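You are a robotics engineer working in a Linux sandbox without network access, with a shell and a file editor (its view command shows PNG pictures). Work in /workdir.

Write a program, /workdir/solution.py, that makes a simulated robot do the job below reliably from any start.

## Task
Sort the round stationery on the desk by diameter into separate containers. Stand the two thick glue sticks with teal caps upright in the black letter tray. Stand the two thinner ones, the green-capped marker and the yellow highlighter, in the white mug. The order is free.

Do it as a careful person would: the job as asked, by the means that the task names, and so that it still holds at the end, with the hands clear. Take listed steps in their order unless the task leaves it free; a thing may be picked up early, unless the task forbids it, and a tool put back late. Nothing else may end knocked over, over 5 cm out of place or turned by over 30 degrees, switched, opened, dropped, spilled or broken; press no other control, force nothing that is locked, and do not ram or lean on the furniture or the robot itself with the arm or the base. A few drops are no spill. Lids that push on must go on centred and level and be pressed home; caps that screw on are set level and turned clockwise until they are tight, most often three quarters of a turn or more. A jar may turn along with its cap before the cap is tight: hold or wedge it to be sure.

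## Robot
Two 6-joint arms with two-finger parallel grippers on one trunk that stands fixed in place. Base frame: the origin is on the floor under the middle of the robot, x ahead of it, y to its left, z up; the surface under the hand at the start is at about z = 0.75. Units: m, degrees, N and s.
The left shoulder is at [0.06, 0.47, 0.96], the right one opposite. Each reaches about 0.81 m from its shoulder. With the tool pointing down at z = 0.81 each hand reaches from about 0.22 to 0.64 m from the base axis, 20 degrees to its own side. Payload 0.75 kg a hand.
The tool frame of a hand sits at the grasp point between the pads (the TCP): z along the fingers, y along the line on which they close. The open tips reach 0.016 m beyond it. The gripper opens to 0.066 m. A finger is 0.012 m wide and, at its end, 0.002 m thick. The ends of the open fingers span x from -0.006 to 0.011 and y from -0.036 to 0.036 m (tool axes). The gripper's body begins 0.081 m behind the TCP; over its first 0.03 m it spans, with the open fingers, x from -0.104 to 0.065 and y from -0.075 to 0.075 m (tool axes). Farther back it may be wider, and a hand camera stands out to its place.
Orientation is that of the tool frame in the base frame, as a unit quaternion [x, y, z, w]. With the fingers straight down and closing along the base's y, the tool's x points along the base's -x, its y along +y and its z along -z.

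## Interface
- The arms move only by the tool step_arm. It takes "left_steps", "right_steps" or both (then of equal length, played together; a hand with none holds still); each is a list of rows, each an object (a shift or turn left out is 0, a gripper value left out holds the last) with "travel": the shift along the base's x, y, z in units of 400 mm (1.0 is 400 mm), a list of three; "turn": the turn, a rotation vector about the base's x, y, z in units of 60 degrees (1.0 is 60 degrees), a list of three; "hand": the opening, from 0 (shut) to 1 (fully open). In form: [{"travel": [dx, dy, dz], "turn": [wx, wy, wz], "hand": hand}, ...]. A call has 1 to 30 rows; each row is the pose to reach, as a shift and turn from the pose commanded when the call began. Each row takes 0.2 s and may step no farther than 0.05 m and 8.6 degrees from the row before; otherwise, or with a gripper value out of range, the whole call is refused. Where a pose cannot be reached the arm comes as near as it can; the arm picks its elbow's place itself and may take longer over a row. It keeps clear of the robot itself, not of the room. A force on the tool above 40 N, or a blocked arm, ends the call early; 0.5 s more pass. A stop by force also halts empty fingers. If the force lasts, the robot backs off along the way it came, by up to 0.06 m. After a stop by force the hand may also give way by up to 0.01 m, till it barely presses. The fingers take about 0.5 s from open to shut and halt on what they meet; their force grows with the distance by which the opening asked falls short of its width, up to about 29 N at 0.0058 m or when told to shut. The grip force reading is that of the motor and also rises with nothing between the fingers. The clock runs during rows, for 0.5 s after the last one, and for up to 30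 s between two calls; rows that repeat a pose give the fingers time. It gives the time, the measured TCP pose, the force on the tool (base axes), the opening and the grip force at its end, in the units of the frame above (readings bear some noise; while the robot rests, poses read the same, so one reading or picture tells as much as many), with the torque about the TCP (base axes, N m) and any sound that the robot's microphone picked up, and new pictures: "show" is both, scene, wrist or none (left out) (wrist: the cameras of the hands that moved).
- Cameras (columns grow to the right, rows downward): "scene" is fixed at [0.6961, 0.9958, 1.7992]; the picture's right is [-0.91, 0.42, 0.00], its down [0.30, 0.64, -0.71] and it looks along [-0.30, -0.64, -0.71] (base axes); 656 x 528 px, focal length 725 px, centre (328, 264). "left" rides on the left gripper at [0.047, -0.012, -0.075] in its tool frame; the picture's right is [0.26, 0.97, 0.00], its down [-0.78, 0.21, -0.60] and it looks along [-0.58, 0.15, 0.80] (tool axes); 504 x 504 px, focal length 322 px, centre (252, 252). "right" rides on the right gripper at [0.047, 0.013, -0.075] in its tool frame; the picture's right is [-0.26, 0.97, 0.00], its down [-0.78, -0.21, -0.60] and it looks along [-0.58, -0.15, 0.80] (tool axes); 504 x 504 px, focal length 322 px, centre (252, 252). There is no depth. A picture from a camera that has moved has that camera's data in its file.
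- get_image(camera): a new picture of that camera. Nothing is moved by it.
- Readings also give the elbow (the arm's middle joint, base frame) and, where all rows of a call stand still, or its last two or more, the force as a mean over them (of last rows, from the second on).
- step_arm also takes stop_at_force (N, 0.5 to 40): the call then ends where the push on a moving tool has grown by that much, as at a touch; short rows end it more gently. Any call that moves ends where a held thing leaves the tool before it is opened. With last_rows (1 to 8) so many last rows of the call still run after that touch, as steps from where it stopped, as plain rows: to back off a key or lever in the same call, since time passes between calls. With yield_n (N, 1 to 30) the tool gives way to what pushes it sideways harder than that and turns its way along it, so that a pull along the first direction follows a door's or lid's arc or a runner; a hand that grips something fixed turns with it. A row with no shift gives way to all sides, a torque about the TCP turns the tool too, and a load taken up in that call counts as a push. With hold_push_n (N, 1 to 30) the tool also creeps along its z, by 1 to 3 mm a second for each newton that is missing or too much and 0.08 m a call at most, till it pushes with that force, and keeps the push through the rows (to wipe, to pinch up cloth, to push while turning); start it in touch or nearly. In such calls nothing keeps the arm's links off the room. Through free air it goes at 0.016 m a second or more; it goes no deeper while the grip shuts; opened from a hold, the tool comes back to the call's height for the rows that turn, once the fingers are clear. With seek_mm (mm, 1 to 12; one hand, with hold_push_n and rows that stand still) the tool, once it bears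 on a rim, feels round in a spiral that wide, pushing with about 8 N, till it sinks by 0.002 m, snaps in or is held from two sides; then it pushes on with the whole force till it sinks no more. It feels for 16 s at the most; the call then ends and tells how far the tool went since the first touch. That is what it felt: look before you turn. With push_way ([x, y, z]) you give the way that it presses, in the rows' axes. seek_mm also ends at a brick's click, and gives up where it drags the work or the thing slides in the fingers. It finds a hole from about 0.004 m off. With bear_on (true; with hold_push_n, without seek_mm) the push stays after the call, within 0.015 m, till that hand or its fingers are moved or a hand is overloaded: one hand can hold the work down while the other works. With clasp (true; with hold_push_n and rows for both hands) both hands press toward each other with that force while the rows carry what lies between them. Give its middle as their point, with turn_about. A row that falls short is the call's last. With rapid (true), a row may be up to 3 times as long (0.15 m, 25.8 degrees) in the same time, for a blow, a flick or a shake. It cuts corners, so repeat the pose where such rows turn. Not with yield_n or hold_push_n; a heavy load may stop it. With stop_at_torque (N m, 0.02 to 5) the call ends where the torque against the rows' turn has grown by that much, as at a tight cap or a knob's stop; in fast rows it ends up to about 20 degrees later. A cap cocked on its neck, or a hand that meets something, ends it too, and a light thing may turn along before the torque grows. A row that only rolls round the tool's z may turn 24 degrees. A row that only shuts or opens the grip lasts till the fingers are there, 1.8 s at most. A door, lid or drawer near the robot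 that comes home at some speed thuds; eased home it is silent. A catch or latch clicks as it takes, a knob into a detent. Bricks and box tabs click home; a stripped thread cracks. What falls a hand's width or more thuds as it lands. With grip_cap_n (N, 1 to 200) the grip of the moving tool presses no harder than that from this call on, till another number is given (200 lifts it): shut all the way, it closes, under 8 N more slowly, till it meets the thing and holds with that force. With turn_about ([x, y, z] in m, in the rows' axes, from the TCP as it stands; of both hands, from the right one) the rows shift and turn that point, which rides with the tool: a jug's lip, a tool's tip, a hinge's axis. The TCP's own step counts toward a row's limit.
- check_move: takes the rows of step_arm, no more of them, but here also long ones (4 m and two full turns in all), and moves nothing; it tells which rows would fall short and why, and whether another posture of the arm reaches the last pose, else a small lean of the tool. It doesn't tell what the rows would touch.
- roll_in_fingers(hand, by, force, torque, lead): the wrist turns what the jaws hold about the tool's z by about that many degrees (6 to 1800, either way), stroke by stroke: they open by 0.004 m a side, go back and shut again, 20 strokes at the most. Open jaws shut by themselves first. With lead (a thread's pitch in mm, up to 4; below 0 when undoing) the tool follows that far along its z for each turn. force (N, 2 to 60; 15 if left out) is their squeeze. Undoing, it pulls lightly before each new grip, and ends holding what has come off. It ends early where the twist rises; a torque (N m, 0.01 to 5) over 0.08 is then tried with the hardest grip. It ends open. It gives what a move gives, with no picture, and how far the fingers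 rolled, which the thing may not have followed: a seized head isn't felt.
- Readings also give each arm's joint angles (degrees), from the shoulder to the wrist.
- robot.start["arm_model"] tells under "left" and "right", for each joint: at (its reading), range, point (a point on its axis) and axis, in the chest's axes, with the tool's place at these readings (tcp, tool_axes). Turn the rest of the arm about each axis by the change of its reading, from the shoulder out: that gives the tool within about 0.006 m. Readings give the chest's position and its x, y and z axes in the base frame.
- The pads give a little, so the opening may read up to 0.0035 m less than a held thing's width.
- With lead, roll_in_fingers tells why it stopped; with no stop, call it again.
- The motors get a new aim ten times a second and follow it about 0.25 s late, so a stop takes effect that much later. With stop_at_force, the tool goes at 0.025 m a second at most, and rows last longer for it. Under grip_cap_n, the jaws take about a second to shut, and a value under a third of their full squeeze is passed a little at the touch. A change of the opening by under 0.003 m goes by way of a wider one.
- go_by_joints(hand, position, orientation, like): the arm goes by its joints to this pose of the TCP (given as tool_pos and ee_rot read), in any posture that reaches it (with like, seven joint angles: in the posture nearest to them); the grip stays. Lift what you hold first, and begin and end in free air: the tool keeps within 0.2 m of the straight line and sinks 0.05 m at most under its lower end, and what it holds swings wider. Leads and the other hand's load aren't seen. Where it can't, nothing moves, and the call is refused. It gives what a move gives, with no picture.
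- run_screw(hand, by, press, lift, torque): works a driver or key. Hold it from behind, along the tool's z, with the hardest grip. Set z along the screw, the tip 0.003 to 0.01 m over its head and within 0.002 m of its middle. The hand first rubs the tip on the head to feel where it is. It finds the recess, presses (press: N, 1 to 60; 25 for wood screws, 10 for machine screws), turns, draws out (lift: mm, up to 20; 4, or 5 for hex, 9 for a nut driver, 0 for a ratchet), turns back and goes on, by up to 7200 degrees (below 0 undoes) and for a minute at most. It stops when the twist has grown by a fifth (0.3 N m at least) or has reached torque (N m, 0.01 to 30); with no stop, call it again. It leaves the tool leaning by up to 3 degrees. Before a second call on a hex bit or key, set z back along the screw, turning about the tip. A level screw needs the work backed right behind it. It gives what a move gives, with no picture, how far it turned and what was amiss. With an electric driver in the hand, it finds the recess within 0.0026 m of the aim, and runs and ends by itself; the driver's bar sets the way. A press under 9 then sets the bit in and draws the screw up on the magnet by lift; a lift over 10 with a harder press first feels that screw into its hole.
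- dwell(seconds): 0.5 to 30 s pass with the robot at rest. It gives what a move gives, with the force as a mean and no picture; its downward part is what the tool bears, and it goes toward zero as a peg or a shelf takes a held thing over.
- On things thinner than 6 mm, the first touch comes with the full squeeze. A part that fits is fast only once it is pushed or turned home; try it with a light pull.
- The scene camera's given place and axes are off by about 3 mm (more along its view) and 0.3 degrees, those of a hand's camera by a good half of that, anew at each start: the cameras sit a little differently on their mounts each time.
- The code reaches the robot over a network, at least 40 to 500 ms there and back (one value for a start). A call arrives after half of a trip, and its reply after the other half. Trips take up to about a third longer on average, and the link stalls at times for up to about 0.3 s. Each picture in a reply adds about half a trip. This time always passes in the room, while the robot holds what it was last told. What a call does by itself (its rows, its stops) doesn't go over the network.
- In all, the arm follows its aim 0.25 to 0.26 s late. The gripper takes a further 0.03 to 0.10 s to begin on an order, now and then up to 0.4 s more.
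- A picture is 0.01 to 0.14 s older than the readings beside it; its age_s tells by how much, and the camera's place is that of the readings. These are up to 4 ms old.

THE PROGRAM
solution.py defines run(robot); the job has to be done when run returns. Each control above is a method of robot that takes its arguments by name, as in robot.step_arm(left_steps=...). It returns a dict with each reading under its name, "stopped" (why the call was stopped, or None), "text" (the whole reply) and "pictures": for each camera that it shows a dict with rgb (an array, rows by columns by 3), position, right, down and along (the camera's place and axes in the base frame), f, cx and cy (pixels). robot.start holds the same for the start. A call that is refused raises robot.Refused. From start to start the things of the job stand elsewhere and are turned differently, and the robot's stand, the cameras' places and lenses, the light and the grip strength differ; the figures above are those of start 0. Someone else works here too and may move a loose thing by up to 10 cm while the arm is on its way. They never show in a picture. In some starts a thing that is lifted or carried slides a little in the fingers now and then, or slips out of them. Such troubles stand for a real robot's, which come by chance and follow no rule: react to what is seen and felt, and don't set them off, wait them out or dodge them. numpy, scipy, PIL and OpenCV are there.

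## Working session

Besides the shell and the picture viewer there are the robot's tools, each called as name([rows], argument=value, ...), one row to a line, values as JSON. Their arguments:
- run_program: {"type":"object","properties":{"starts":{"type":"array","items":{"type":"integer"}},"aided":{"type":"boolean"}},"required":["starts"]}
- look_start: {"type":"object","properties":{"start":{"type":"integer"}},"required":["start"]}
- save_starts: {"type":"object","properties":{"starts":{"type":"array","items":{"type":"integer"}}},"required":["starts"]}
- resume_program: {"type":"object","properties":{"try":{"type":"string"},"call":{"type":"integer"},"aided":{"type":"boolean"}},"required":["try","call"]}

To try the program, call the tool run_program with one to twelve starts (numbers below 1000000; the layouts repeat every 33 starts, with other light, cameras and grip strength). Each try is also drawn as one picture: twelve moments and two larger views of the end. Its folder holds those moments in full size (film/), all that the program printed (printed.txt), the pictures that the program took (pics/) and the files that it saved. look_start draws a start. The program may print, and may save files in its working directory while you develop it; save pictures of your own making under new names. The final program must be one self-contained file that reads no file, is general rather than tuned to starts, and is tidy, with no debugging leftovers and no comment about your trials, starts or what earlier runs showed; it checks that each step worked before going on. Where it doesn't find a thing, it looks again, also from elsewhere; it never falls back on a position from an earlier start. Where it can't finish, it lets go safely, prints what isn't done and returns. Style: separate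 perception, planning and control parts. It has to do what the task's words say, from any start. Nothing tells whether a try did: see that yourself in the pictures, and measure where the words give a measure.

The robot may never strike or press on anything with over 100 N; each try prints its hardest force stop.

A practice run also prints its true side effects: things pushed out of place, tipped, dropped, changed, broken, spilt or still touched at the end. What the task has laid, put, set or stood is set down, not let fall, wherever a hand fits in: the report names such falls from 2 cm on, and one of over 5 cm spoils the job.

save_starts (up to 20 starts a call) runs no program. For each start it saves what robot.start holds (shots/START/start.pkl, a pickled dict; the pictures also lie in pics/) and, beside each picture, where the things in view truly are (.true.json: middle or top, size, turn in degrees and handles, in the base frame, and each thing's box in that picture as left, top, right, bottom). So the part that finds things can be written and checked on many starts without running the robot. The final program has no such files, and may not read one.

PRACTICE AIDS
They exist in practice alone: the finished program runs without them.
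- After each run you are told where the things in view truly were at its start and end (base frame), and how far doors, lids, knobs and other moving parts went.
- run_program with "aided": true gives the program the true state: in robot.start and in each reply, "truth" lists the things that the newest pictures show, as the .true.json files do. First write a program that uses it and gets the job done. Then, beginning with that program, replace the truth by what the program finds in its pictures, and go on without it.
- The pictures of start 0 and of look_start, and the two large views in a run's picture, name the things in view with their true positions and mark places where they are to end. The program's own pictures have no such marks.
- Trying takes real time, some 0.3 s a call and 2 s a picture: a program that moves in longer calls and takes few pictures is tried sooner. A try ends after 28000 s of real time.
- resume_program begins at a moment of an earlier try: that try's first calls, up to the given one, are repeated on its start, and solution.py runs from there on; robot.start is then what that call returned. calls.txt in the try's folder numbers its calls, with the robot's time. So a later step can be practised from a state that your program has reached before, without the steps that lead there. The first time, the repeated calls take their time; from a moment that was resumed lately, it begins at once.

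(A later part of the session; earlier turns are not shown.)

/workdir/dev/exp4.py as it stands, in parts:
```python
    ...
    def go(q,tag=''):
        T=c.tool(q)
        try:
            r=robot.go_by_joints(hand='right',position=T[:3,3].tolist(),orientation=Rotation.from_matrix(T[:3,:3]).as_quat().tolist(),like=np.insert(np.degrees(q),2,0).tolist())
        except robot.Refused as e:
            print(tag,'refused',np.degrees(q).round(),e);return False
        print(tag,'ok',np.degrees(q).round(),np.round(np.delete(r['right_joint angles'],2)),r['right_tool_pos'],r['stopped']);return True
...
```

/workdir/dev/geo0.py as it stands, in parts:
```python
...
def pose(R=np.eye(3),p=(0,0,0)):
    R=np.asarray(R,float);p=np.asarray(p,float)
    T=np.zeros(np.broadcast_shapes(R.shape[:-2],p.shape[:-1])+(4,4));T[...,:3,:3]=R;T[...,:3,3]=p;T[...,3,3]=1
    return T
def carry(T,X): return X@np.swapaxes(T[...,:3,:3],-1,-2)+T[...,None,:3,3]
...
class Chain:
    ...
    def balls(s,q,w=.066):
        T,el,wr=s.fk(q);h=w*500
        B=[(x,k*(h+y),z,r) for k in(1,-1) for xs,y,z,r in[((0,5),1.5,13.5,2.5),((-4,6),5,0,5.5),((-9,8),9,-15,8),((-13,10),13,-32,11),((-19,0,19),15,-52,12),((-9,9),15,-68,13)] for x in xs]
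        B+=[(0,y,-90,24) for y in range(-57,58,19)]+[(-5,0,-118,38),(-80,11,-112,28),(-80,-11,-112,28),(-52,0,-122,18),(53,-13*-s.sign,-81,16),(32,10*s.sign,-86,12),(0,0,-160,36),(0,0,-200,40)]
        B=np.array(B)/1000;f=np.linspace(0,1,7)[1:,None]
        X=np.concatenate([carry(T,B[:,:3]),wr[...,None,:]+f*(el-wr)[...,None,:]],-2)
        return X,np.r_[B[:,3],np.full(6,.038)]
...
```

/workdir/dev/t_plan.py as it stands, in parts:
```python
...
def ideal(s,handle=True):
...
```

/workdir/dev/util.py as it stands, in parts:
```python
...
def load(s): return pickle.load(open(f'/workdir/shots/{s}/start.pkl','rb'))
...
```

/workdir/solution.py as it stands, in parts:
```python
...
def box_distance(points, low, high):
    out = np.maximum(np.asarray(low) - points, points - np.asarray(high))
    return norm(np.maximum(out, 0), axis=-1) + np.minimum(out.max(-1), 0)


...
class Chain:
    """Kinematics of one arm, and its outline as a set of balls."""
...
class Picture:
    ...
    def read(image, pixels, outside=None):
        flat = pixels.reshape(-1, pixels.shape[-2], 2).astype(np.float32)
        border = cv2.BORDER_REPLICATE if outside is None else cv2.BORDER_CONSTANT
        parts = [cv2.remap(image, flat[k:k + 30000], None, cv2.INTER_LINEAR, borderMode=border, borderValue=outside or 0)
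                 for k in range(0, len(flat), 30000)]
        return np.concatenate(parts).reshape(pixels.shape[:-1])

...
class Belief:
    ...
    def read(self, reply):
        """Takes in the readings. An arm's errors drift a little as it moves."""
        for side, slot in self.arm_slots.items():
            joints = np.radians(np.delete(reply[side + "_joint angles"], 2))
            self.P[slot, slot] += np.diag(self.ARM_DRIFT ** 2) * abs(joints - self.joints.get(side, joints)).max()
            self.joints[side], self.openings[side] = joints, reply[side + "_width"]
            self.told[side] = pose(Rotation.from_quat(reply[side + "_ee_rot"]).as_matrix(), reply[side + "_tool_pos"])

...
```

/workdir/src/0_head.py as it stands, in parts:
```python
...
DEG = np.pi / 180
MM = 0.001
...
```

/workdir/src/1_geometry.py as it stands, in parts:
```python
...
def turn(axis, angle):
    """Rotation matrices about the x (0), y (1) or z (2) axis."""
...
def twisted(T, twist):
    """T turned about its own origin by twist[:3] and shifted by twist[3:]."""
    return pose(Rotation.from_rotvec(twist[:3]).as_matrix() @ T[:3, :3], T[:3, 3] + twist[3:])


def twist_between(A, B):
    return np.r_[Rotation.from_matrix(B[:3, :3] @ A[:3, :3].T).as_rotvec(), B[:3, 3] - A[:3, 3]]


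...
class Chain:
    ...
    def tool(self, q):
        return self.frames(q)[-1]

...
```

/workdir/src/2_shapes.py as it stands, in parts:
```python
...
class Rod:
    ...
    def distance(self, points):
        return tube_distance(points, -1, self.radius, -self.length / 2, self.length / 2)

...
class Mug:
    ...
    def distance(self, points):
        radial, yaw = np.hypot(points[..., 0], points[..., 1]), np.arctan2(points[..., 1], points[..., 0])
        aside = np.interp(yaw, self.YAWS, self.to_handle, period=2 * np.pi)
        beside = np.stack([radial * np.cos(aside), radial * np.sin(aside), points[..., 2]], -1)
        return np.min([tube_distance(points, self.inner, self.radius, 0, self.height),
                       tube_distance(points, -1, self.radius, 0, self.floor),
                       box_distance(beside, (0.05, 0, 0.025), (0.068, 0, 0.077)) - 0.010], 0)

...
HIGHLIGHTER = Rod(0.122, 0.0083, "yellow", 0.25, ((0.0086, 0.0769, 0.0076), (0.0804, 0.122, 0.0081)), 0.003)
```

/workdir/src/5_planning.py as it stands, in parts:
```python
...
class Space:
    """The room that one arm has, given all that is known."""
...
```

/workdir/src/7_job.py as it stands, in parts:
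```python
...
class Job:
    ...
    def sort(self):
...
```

```bash
cd /workdir/dev; export OMP_NUM_THREADS=1; cat > t_ref.py <<'EOF'
from t_plan import *
w=ideal(0);sp=Space(w,'right')
q0=np.radians([37.6,11.1,113,-114.2,-16.8,23.7]);B=np.radians([60,19,91,-52,54,-94])
H=pose(turn(1,127.7*DEG),[-.0265,0,.0317])
def rep(q,tag):
    m,r=sp.chain.balls(q,.016);out={}
    for t in (w.monitor,w.mug):
        d=t.shape.distance(carry(inv(t.T),m))-r;out[t.name]=(round(d.min()/MM),int(d.argmin()))
        pm,pr=HIGHLIGHTER.balls();d=t.shape.distance(carry(inv(t.T)@sp.tool(q)@H,pm))-pr;out['pen-'+t.name]=round(d.min()/MM)
    print(tag,out,(sp.tool(q)@H)[:3,2].round(2),'penlow',carry(sp.tool(q)@H,pm)[:,2].min().round(3))
for f in np.linspace(0,1,11): rep(q0+f*(B-q0),'%.1f'%f)
rep(np.radians([34,18,93,-129,-51,-83]),'worked')
rep(np.radians([-10,4,127,-131,-52,69]),'start')
import pickle
L=pickle.load(open('../runs/006_start0/go.pkl','rb'))
print(set(l[4].split('\n')[0][:80] for l in L[:30]));print(L[3][4])
g=[]
for s,a,b,c,t in L:
    m,r=sp.chain.balls(np.linspace(a,b,20),.066);g.append((w.monitor.shape.distance(carry(inv(w.monitor.T),m))-r).min())
print(np.sort(g)[:20]/MM)
print(np.sort([np.degrees(abs(b-c).max()) for s,a,b,c,t in L])[-20:].round(1))
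EOF
python3 t_ref.py
```

```text
0.0 {'monitor': (65, 42), 'pen-monitor': 105, 'mug': (83, 2), 'pen-mug': 67} [ 0.35 -0.9   0.27] penlow 0.918
0.1 {'monitor': (56, 42), 'pen-monitor': 107, 'mug': (100, 0), 'pen-mug': 80} [ 0.3  -0.89  0.35] penlow 0.927
0.2 {'monitor': (54, 42), 'pen-monitor': 111, 'mug': (116, 4), 'pen-mug': 92} [ 0.24 -0.87  0.44] penlow 0.935
0.3 {'monitor': (56, 42), 'pen-monitor': 114, 'mug': (125, 37), 'pen-mug': 101} [ 0.16 -0.83  0.53] penlow 0.939
0.4 {'monitor': (62, 42), 'pen-monitor': 116, 'mug': (132, 37), 'pen-mug': 105} [ 0.08 -0.78  0.62] penlow 0.94
0.5 {'monitor': (70, 42), 'pen-monitor': 117, 'mug': (135, 39), 'pen-mug': 104} [ 0.01 -0.7   0.72] penlow 0.938
0.6 {'monitor': (80, 42), 'pen-monitor': 119, 'mug': (132, 39), 'pen-mug': 97} [-0.04 -0.6   0.8 ] penlow 0.932
0.7 {'monitor': (92, 42), 'pen-monitor': 120, 'mug': (131, 39), 'pen-mug': 84} [-0.06 -0.47  0.88] penlow 0.924
0.8 {'monitor': (107, 42), 'pen-monitor': 123, 'mug': (133, 39), 'pen-mug': 67} [-0.04 -0.33  0.94] penlow 0.914
0.9 {'monitor': (122, 14), 'pen-monitor': 129, 'mug': (137, 0), 'pen-mug': 50} [ 0.   -0.17  0.98] penlow 0.904
1.0 {'monitor': (135, 6), 'pen-monitor': 140, 'mug': (131, 0), 'pen-mug': 45} [ 0.08 -0.01  1.  ] penlow 0.894
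worked {'monitor': (54, 37), 'pen-monitor': 156, 'mug': (126, 0), 'pen-mug': 43} [-0.    0.09  1.  ] penlow 0.889
start {'monitor': (161, 27), 'pen-monitor': 109, 'mug': (251, 0), 'pen-mug': 184} [-0.37 -0.93  0.  ] penlow 0.89
{'time: 50.2', 'time: 87.7', 'time: 22.0', 'time: 71.4', 'time: 62.4', 'time: 36.5', 'time: 34.0', 'time: 85.5', 'time: 96.7', 'time: 45.3', 'time: 77.0', 'time: 42.0', 'time: 65.5', 'time: 93.8', 'time: 25.9', 'time: 53.3', 'time: 39.0', 'time: 83.0', 'time: 90.5', 'time: 56.3', 'time: 23.7', 'time: 31.1', 'time: 28.1', 'time: 19.9', 'time: 68.6', 'time: 47.9', 'time: 43.8', 'time: 59.3', 'time: 80.1', 'time: 74.2'}
time: 25.9
left_tool_pos: [0.3069, 0.2969, 1.1845]
left_ee_rot: [0.292, 0.925, -0.075, 0.234]
left_contact_force: [3.7, -3.9, 2.5]
left_moment: [-0.01, 0.1, 0.0]
left_width: 0.0661
left_grasp_force: 0.1
left_joint angles: [34.9, -25.4, 0.0, 95.2, 0.1, 81.8, -0.1]
left_elbow: [0.0004, 0.5155, 1.257]
right_tool_pos: [0.4301, -0.0867, 1.1011]
right_ee_rot: [0.881, -0.044, 0.459, -0.105]
right_contact_force: [-7.1, -15.2, -6.9]
right_moment: [0.15, -0.18, 0.28]
right_width: 0.0659
right_grasp_force: 0.3
right_joint angles: [59.7, 10.2, 0.0, 86.1, -52.1, 53.4, -93.7]
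right_elbow: [0.1131, -0.375, 1.243]
chest position: [-0.0001, -0.0, 0.9599]
chest axes: [[1.0, 0.0, 0.0], [0.0, 1.0, 0.0], [0.0, 0.0, 1.0]]
[ 5.55  7.08  8.07  9.28 10.2  12.34 13.24 13.76 13.95 14.34 14.77 15.22 15.29 15.55 15.61 15.69 16.01 16.26 16.53 16.74]
[2.4 2.4 2.4 2.5 2.5 2.5 2.5 2.6 2.6 2.6 2.6 2.8 2.8 2.8 2.8 2.9 3.  3.  4.9 7.5]
```

```bash
cd /workdir; cat > dev/exp4.py <<'EOF'


import pickle
def run(robot):
    st=robot.start;c=Chain('right',st['arm_model']['right'],st['chest position']);c.shoulder=np.array([0.06,-0.47,0.96])
    J=lambda r:np.radians(np.delete(r['right_joint angles'],2))
    cur=[J(st)];LOG=[];rng=np.random.default_rng(0)
    def go(q):
        T=c.tool(q)
        try: r=robot.go_by_joints(hand='right',position=T[:3,3].tolist(),orientation=Rotation.from_matrix(T[:3,:3]).as_quat().tolist(),like=np.insert(np.degrees(q),2,0).tolist())
        except robot.Refused as e: LOG.append((cur[0],q,None));return False
        LOG.append((cur[0],q,J(r)));cur[0]=J(r);return True
    H=pose(turn(1,127.7*DEG),[-.0265,0,.0317])
    def safe(a,b):
        P=np.linspace(a,b,25);m,r=c.balls(P,.016);m=np.concatenate([m,carry(c.tool(P)@H,HIGHLIGHTER.balls()[0])],1);r=np.r_[r,HIGHLIGHTER.balls()[1]]
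        return (m[...,2]-r).min()>.89 and (box_distance(m,(.5,-.7,0),(1,-.2,2))-r).min()>.02 and m[...,1].max()<.12 and c.tool(P)[:,0,3].min()>.25 and np.all((b>Chain.LIMITS[:,0]+.1)&(b<Chain.LIMITS[:,1]-.1))
    n=0
    for _ in range(30000):
        q=cur[0]+rng.normal(size=6)*np.radians([12,10,12,30,25,45])*rng.uniform(.3,1.5)
        if safe(cur[0],q) and c.tool(q)[2,2]<0:
            go(q);n+=1
            if n>=260: break
    pickle.dump(LOG,open('go.pkl','wb'));print(len(LOG),sum(l[2] is None for l in LOG))
EOF
cat src/*.py dev/exp4.py > solution.py
```

```text
(no output)
```

resume_program(try="005_start0", call=103)

```text
start 0: the program ran to its end; ended at 360 s after 1 calls; force stops 0; side effects: highlighter is still touched; picture: runs/008_start0/film.png
truly, at the start (base frame, m): glue stick middle [0.403, 0.006, 0.798], turned 179.0 degrees; tray top [0.374, 0.379, 0.754], turned -174.0 degrees; glue stick middle [0.366, 0.093, 0.798], turned 148.0 degrees; marker pen middle [0.257, 0.022, 0.759], turned 66.0 degrees; mug middle [0.401, -0.105, 0.797], turned -139.0 degrees; highlighter middle [0.453, -0.271, 0.758], turned -112.0 degrees; right monitor power key middle [0.549, -0.217, 0.866], slid to -0.0 (shut 0.0, open 0.002); right monitor brighter key middle [0.575, -0.218, 0.867], slid to -0.0 (shut 0.0, open 0.002); right monitor dimmer key middle [0.597, -0.219, 0.868], slid to -0.0 (shut 0.0, open 0.002); letter tray middle [0.374, 0.379, 0.782], turned -174.0 degrees
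truly, at the end (base frame, m): glue stick middle [0.383, 0.383, 0.802], turned 176.0 degrees; tray top [0.374, 0.379, 0.754], turned -174.0 degrees; glue stick middle [0.356, 0.306, 0.802], turned -165.0 degrees; marker pen middle [0.257, 0.022, 0.759], turned 66.0 degrees; mug middle [0.401, -0.105, 0.797], turned -139.0 degrees; highlighter middle [0.332, -0.08, 0.89], turned -68.0 degrees; right monitor power key middle [0.549, -0.217, 0.866], slid to -0.0 (shut 0.0, open 0.002); right monitor brighter key middle [0.575, -0.218, 0.867], slid to -0.0 (shut 0.0, open 0.002); right monitor dimmer key middle [0.597, -0.219, 0.868], slid to -0.0 (shut 0.0, open 0.002); right mouse cord middle [0.72, -0.264, 0.763]; letter tray middle [0.374, 0.379, 0.782], turned -174.0 degrees; sheet of paper middle [0.729, 0.028, 0.751], its own corners [[0.576, 0.126, 0.75], [0.585, -0.083, 0.75], [0.882, -0.071, 0.751], [0.873, 0.139, 0.752]], 100% lying open
truly, parts that move: right monitor power key slides from 0 (shut) to 2 (open) mm: -0 at the start, -0 to -0 on the way, -0 at the end; right monitor brighter key slides from 0 (shut) to 2 (open) mm: -0 at the start, -0 to -0 on the way, -0 at the end; right monitor dimmer key slides from 0 (shut) to 2 (open) mm: -0 at the start, -0 to -0 on the way, -0 at the end; right monitor screen turns from 0 (shut) to 12 (open) degrees: 1.6 at the start, 1.6 to 1.6 on the way, 1.6 at the end
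1 0
```

```bash
cd /workdir; python3 - <<'EOF'
s=open('dev/exp4.py').read()
s=s.replace("P=np.linspace(a,b,25);","P=np.linspace(a,b,25)[3:];").replace("return (m[...,2]-r).min()>.89 and","return (m[...,2]-r).min()>.89 and (m[-1,:,2]-r).min()>.92 and c.tool(b)[0,3]>.28 and m[-1,:,1].max()<.09 and (box_distance(m[-1],(.5,-.7,0),(1,-.2,2))-r).min()>.04 and")
open('dev/exp4.py','w').write(s)
EOF
cat src/*.py dev/exp4.py > solution.py
```

```text
(no output)
```

resume_program(try="005_start0", call=103)

```text
start 0: the program ran to its end; ended at 713 s after 260 calls; force stops 0; side effects: highlighter is still touched; picture: runs/009_start0/film.png
truly, at the start (base frame, m): glue stick middle [0.403, 0.006, 0.798], turned 179.0 degrees; tray top [0.374, 0.379, 0.754], turned -174.0 degrees; glue stick middle [0.366, 0.093, 0.798], turned 148.0 degrees; marker pen middle [0.257, 0.022, 0.759], turned 66.0 degrees; mug middle [0.401, -0.105, 0.797], turned -139.0 degrees; highlighter middle [0.453, -0.271, 0.758], turned -112.0 degrees; right monitor power key middle [0.549, -0.217, 0.866], slid to -0.0 (shut 0.0, open 0.002); right monitor brighter key middle [0.575, -0.218, 0.867], slid to -0.0 (shut 0.0, open 0.002); right monitor dimmer key middle [0.597, -0.219, 0.868], slid to -0.0 (shut 0.0, open 0.002); letter tray middle [0.374, 0.379, 0.782], turned -174.0 degrees
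truly, at the end (base frame, m): glue stick middle [0.383, 0.383, 0.802], turned 176.0 degrees; tray top [0.374, 0.379, 0.754], turned -174.0 degrees; glue stick middle [0.356, 0.306, 0.802], turned -165.0 degrees; marker pen middle [0.257, 0.022, 0.759], turned 66.0 degrees; mug middle [0.401, -0.105, 0.797], turned -139.0 degrees; highlighter middle [0.336, -0.287, 0.968], turned -61.0 degrees; right monitor power key middle [0.549, -0.217, 0.866], slid to -0.0 (shut 0.0, open 0.002); right monitor brighter key middle [0.575, -0.218, 0.867], slid to -0.0 (shut 0.0, open 0.002); right monitor dimmer key middle [0.597, -0.219, 0.868], slid to -0.0 (shut 0.0, open 0.002); letter tray middle [0.374, 0.379, 0.782], turned -174.0 degrees; right monitor screen middle [0.77, -0.248, 1.002], turned to 1.6 degrees (shut 0.0, open 12.0)
truly, parts that move: right monitor power key slides from 0 (shut) to 2 (open) mm: -0 at the start, -0 to -0 on the way, -0 at the end; right monitor brighter key slides from 0 (shut) to 2 (open) mm: -0 at the start, -0 to -0 on the way, -0 at the end; right monitor dimmer key slides from 0 (shut) to 2 (open) mm: -0 at the start, -0 to -0 on the way, -0 at the end; right monitor screen turns from 0 (shut) to 12 (open) degrees: 1.6 at the start, 1.6 to 1.6 on the way, 1.6 at the end
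260 8
```

```bash
cd /workdir/dev; export OMP_NUM_THREADS=1; cat > t_ref2.py <<'EOF'
from t_plan import *
import pickle
w=ideal(0);sp=Space(w,'right');c=sp.chain
L=pickle.load(open('../runs/009_start0/go.pkl','rb'))
q0=np.radians([37.6,11.1,113,-114.2,-16.8,23.7]);B=np.radians([60,19,91,-52,54,-94])
L+=[(q0,q0+.4*(B-q0),None),(q0,q0+.3*(B-q0),1),(np.radians([44,14,107,-98,4,-9]),B,None),(q0,B,None),(q0,np.radians([34,18,93,-129,-51,-83]),1)]
H=pose(turn(1,127.7*DEG),[-.0265,0,.0317])
rows=[]
for a,b,r in L:
    P=np.linspace(a,b,21);T=c.tool(P);X=T[:,:3,3];m,rad=c.balls(P,.016)
    tw=twist_between(T[0],T[-1]);dev=max(norm(twist_between(twisted(T[0],tw*k/20),T[k])[:3]) for k in range(21))
    tilt=np.degrees(np.arccos(-T[:,2,2]));up=T[:,2,:3];upch=np.degrees(np.arccos(np.clip(up@up[0],-1,1)))
    rows.append((r is None,np.degrees(a).round().astype(int),np.degrees(b).round().astype(int),'dz%.0f dev%.0f line%.0f sink%.0f mon%.0f tilt %.0f %.0f max%.0f up %.0f max%.0f'%(np.degrees(np.arccos(T[0,:3,2]@T[-1,:3,2])),np.degrees(dev),norm(X-np.linspace(X[0],X[-1],21),axis=1).max()/MM,(min(X[0,2],X[-1,2])-X[:,2].min())/MM,(w.monitor.shape.distance(carry(inv(w.monitor.T),m))-rad).min()/MM,tilt[0],tilt[-1],tilt.max(),upch[-1],upch.max()),X[-1].round(2),T[-1,:3,2].round(2)))
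for r in rows:
    if r[0]: print(*r)
print()
for r in rows[::9]+rows[-4:]:
    if not r[0]: print(*r)
EOF
python3 t_ref2.py
```

```text
True [ 61  -6 109  -7  -2  14] [ 55  -8  95 -27  54  52] dz46 dev6 line22 sink4 mon139 tilt 79 46 max79 up 33 max33 [ 0.37 -0.15  1.14] [ 0.66  0.3  -0.69]
True [ 61  -6 109  -7  -2  14] [ 62  -3 106 -19  25 -30] dz28 dev2 line8 sink0 mon196 tilt 79 53 max79 up 60 max60 [ 0.32 -0.05  1.07] [ 0.5   0.63 -0.6 ]
True [ 41  -2 102  -8  19  20] [ 47 -18 124 -84 -20  36] dz32 dev8 line44 sink0 mon64 tilt 62 78 max81 up 53 max53 [ 0.31 -0.11  1.14] [ 0.38  0.9  -0.21]
True [-52 -17 110 -69   8  -5] [ -42  -19  143 -105  -18   21] dz48 dev4 line33 sink0 mon232 tilt 85 54 max85 up 31 max31 [ 0.37 -0.66  0.98] [ 0.76 -0.27 -0.59]
True [ -55  -21  114 -109  -25   75] [-47 -17 105 -84  23 120] dz40 dev2 line22 sink0 mon263 tilt 79 89 max90 up 67 max67 [ 0.31 -0.86  1.27] [ 0.34 -0.94 -0.02]
True [-33 -18 133 -55  30  82] [-58  -8 120 -94 -49  99] dz55 dev9 line48 sink0 mon213 tilt 52 73 max73 up 25 max25 [ 0.41 -0.75  1.09] [ 0.95 -0.11 -0.29]
True [ 20 -45 143 163 -44 131] [  7 -30 145 128  16 128] dz37 dev6 line29 sink0 mon168 tilt 41 75 max75 up 39 max39 [ 0.41 -0.39  1.07] [ 0.91  0.33 -0.25]
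True [ 50 -30 146  74 -28 134] [ 42 -31 143  49   7 128] dz27 dev2 line13 sink0 mon149 tilt 75 63 max75 up 21 max21 [ 0.31 -0.22  1.05] [ 0.6   0.66 -0.45]
True [  38   11  113 -114  -17   24] [ 47  14 104 -89  12 -23] dz23 dev4 line11 sink0 mon54 tilt 51 62 max62 up 35 max35 [ 0.48 -0.09  1.  ] [ 0.74  0.49 -0.47]
True [ 44  14 107 -98   4  -9] [ 60  19  91 -52  54 -94] dz33 dev12 line35 sink0 mon55 tilt 60 48 max62 up 56 max56 [ 0.43 -0.09  0.99] [ 0.74  0.01 -0.67]
True [  38   11  113 -114  -17   24] [ 60  19  91 -52  54 -94] dz42 dev23 line67 sink0 mon54 tilt 51 48 max62 up 71 max71 [ 0.43 -0.09  0.99] [ 0.74  0.01 -0.67]

False [  38   11  113 -114  -17   24] [  41    9  108 -121  -16  -12] dz6 dev1 line1 sink0 mon61 tilt 51 56 max56 up 36 max36 [ 0.43 -0.08  1.  ] [ 0.43  0.71 -0.56]
False [ 67   8  99 -79  94 -58] [ 75  12 105 -78  74 -61] dz26 dev0 line7 sink0 mon113 tilt 81 72 max81 up 13 max13 [ 0.35 -0.11  1.04] [ 0.95 -0.09 -0.3 ]
False [ 61  -6 109  -7  -2  14] [ 63 -12 106 -27  11  26] dz4 dev1 line4 sink0 mon200 tilt 79 77 max79 up 10 max10 [ 0.3  -0.04  1.2 ] [ 0.52  0.82 -0.23]
False [ 36   0  59  11  54 159] [ 35   1  69  14  73 138] dz30 dev2 line7 sink0 mon111 tilt 68 40 max68 up 29 max29 [ 0.41 -0.16  1.21] [ 0.36  0.54 -0.76]
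False [ 22 -13 101  39  91 118] [ 23 -28  97 -13  75  55] dz61 dev8 line26 sink1 mon144 tilt 39 38 max39 up 77 max77 [ 0.36 -0.39  1.2 ] [ 0.62  0.03 -0.78]
False [ 17 -26  98   2  89  96] [  5 -26  87  17  87  98] dz18 dev1 line3 sink0 mon222 tilt 19 36 max36 up 19 max19 [ 0.34 -0.38  1.24] [ 0.48  0.34 -0.81]
False [-16  -5 110  -3  90 140] [-19  -8  96  -9  76 165] dz32 dev2 line9 sink0 mon164 tilt 15 19 max19 up 34 max34 [ 0.4  -0.62  1.09] [ 0.23 -0.24 -0.94]
False [-55  12  74  11  72 136] [-60   9  79   4  51 158] dz22 dev1 line4 sink0 mon269 tilt 24 41 max41 up 17 max17 [ 0.34 -0.93  1.11] [ 0.38 -0.54 -0.75]
False [-59  -3  90  85 107 114] [-50  -5  99  64  97  78] dz19 dev2 line5 sink0 mon208 tilt 85 65 max85 up 31 max31 [ 0.39 -0.59  1.16] [ 0.59  0.69 -0.42]
False [-49   3  82  13  86 117] [-47 -10  73   5  86 106] dz22 dev1 line6 sink0 mon231 tilt 17 31 max31 up 26 max26 [ 0.33 -0.73  1.23] [ 0.41 -0.31 -0.85]
False [-57  -6  78  28 103 122] [-40  -8  71  35 116 148] dz16 dev1 line8 sink0 mon234 tilt 27 31 max31 up 16 max16 [ 0.34 -0.57  1.23] [ 0.29  0.43 -0.86]
False [-12 -10  91 -83  75 136] [-31 -16 114  15  72 111] dz91 dev9 line68 sink0 mon183 tilt 85 18 max85 up 92 max92 [ 0.35 -0.59  1.04] [ 0.29  0.11 -0.95]
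False [-43  12  87 -14  42 133] [-56   8  89  -7  36 112] dz8 dev1 line3 sink0 mon218 tilt 40 48 max48 up 10 max10 [ 0.35 -0.93  1.08] [ 0.36 -0.65 -0.67]
False [-27 -14 113 -59  60  51] [-35  -8 105 -73  40  10] dz19 dev2 line3 sink0 mon180 tilt 59 74 max74 up 40 max40 [ 0.37 -0.84  1.17] [ 0.25 -0.93 -0.28]
False [ -50   -2   99  -24   32 -169] [-39   2 114  -2  15 -92] dz21 dev5 line10 sink0 mon158 tilt 54 50 max54 up 77 max77 [ 0.44 -0.78  1.  ] [ 0.59 -0.49 -0.64]
False [ -51   24   92  -83   -9 -152] [ -66   20   93  -78  -36 -157] dz17 dev1 line5 sink0 mon252 tilt 66 78 max78 up 14 max14 [ 0.41 -0.96  1.07] [ 0.85 -0.49 -0.2 ]
False [ -65   33   73 -118  -50 -142] [ -69   27   74 -122  -44 -109] dz13 dev1 line2 sink0 mon328 tilt 59 61 max61 up 19 max19 [ 0.38 -1.    1.05] [ 0.78 -0.39 -0.49]
False [ -62   22   76 -102  -79 -103] [ -67   24   86 -103  -65 -146] dz17 dev2 line4 sink0 mon209 tilt 77 71 max77 up 34 max34 [ 0.43 -0.89  1.04] [ 0.94  0.05 -0.33]
False [ -52    2  122 -115  -96   16] [ -52   -4  135 -112  -74   19] dz19 dev0 line4 sink0 mon237 tilt 73 63 max73 up 11 max11 [ 0.36 -0.56  0.98] [ 0.68  0.57 -0.45]
False [-69 -14 134 -95 -57 -32] [ -55   -7  132 -121  -70  -18] dz41 dev1 line12 sink0 mon243 tilt 71 53 max71 up 25 max25 [ 0.34 -0.6   0.97] [ 0.65  0.47 -0.6 ]
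False [ -73   -3  109 -135  -64   52] [ -60   -8  107 -111  -88   79] dz38 dev3 line14 sink0 mon222 tilt 43 69 max69 up 41 max41 [ 0.37 -0.65  1.15] [ 0.8   0.48 -0.36]
False [ -51   -9  109 -117  -18   59] [ -46   -2  107 -133  -19   43] dz9 dev0 line1 sink0 mon181 tilt 72 63 max72 up 29 max29 [ 0.45 -0.8   1.1 ] [ 0.77 -0.45 -0.45]
False [ -59   -3  112 -115    7   20] [ -60   -3  115 -152   -7   40] dz15 dev2 line8 sink0 mon281 tilt 74 62 max74 up 17 max17 [ 0.32 -0.89  1.05] [ 0.49 -0.73 -0.47]
False [-15  -1 108 -50  78 156] [-14 -13 114   3  72 150] dz52 dev1 line19 sink6 mon178 tilt 48 8 max48 up 52 max52 [ 0.36 -0.53  1.01] [ 0.14  0.02 -0.99]
False [ 10 -30 132  -9  29 165] [ 15 -29 132   0  30 145] dz8 dev0 line1 sink0 mon177 tilt 51 48 max51 up 8 max8 [ 0.39 -0.38  1.05] [ 0.71  0.18 -0.67]
False [ 16 -45 146  48  14  68] [ 32 -40 141 101  24  80] dz33 dev2 line12 sink0 mon174 tilt 70 85 max85 up 66 max66 [ 0.29 -0.23  1.16] [ 0.55  0.83 -0.08]
False [ 25 -54 139 104 -52  64] [ 31 -58 134 136 -56  79] dz24 dev1 line6 sink0 mon279 tilt 81 64 max81 up 46 max46 [ 0.3  -0.46  1.15] [ 0.88 -0.14 -0.44]
False [ 34 -31 148  88 -35 134] [ 38 -34 150  81 -34 115] dz7 dev0 line0 sink0 mon176 tilt 69 73 max73 up 23 max23 [ 0.37 -0.37  1.05] [ 0.96  0.04 -0.29]
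False [  38   11  113 -114  -17   24] [ 44  13 106 -96   4 -12] dz18 dev2 line6 sink0 mon54 tilt 51 61 max61 up 27 max27 [ 0.47 -0.09  0.99] [ 0.68  0.55 -0.49]
False [  38   11  113 -114  -17   24] [ 44  13 106 -96   4 -12] dz18 dev2 line6 sink0 mon54 tilt 51 61 max61 up 27 max27 [ 0.47 -0.09  0.99] [ 0.68  0.55 -0.49]
False [  38   11  113 -114  -17   24] [  34   18   93 -129  -51  -83] dz24 dev5 line11 sink0 mon47 tilt 51 47 max51 up 71 max71 [ 0.42 -0.08  0.98] [ 0.    0.73 -0.68]
```

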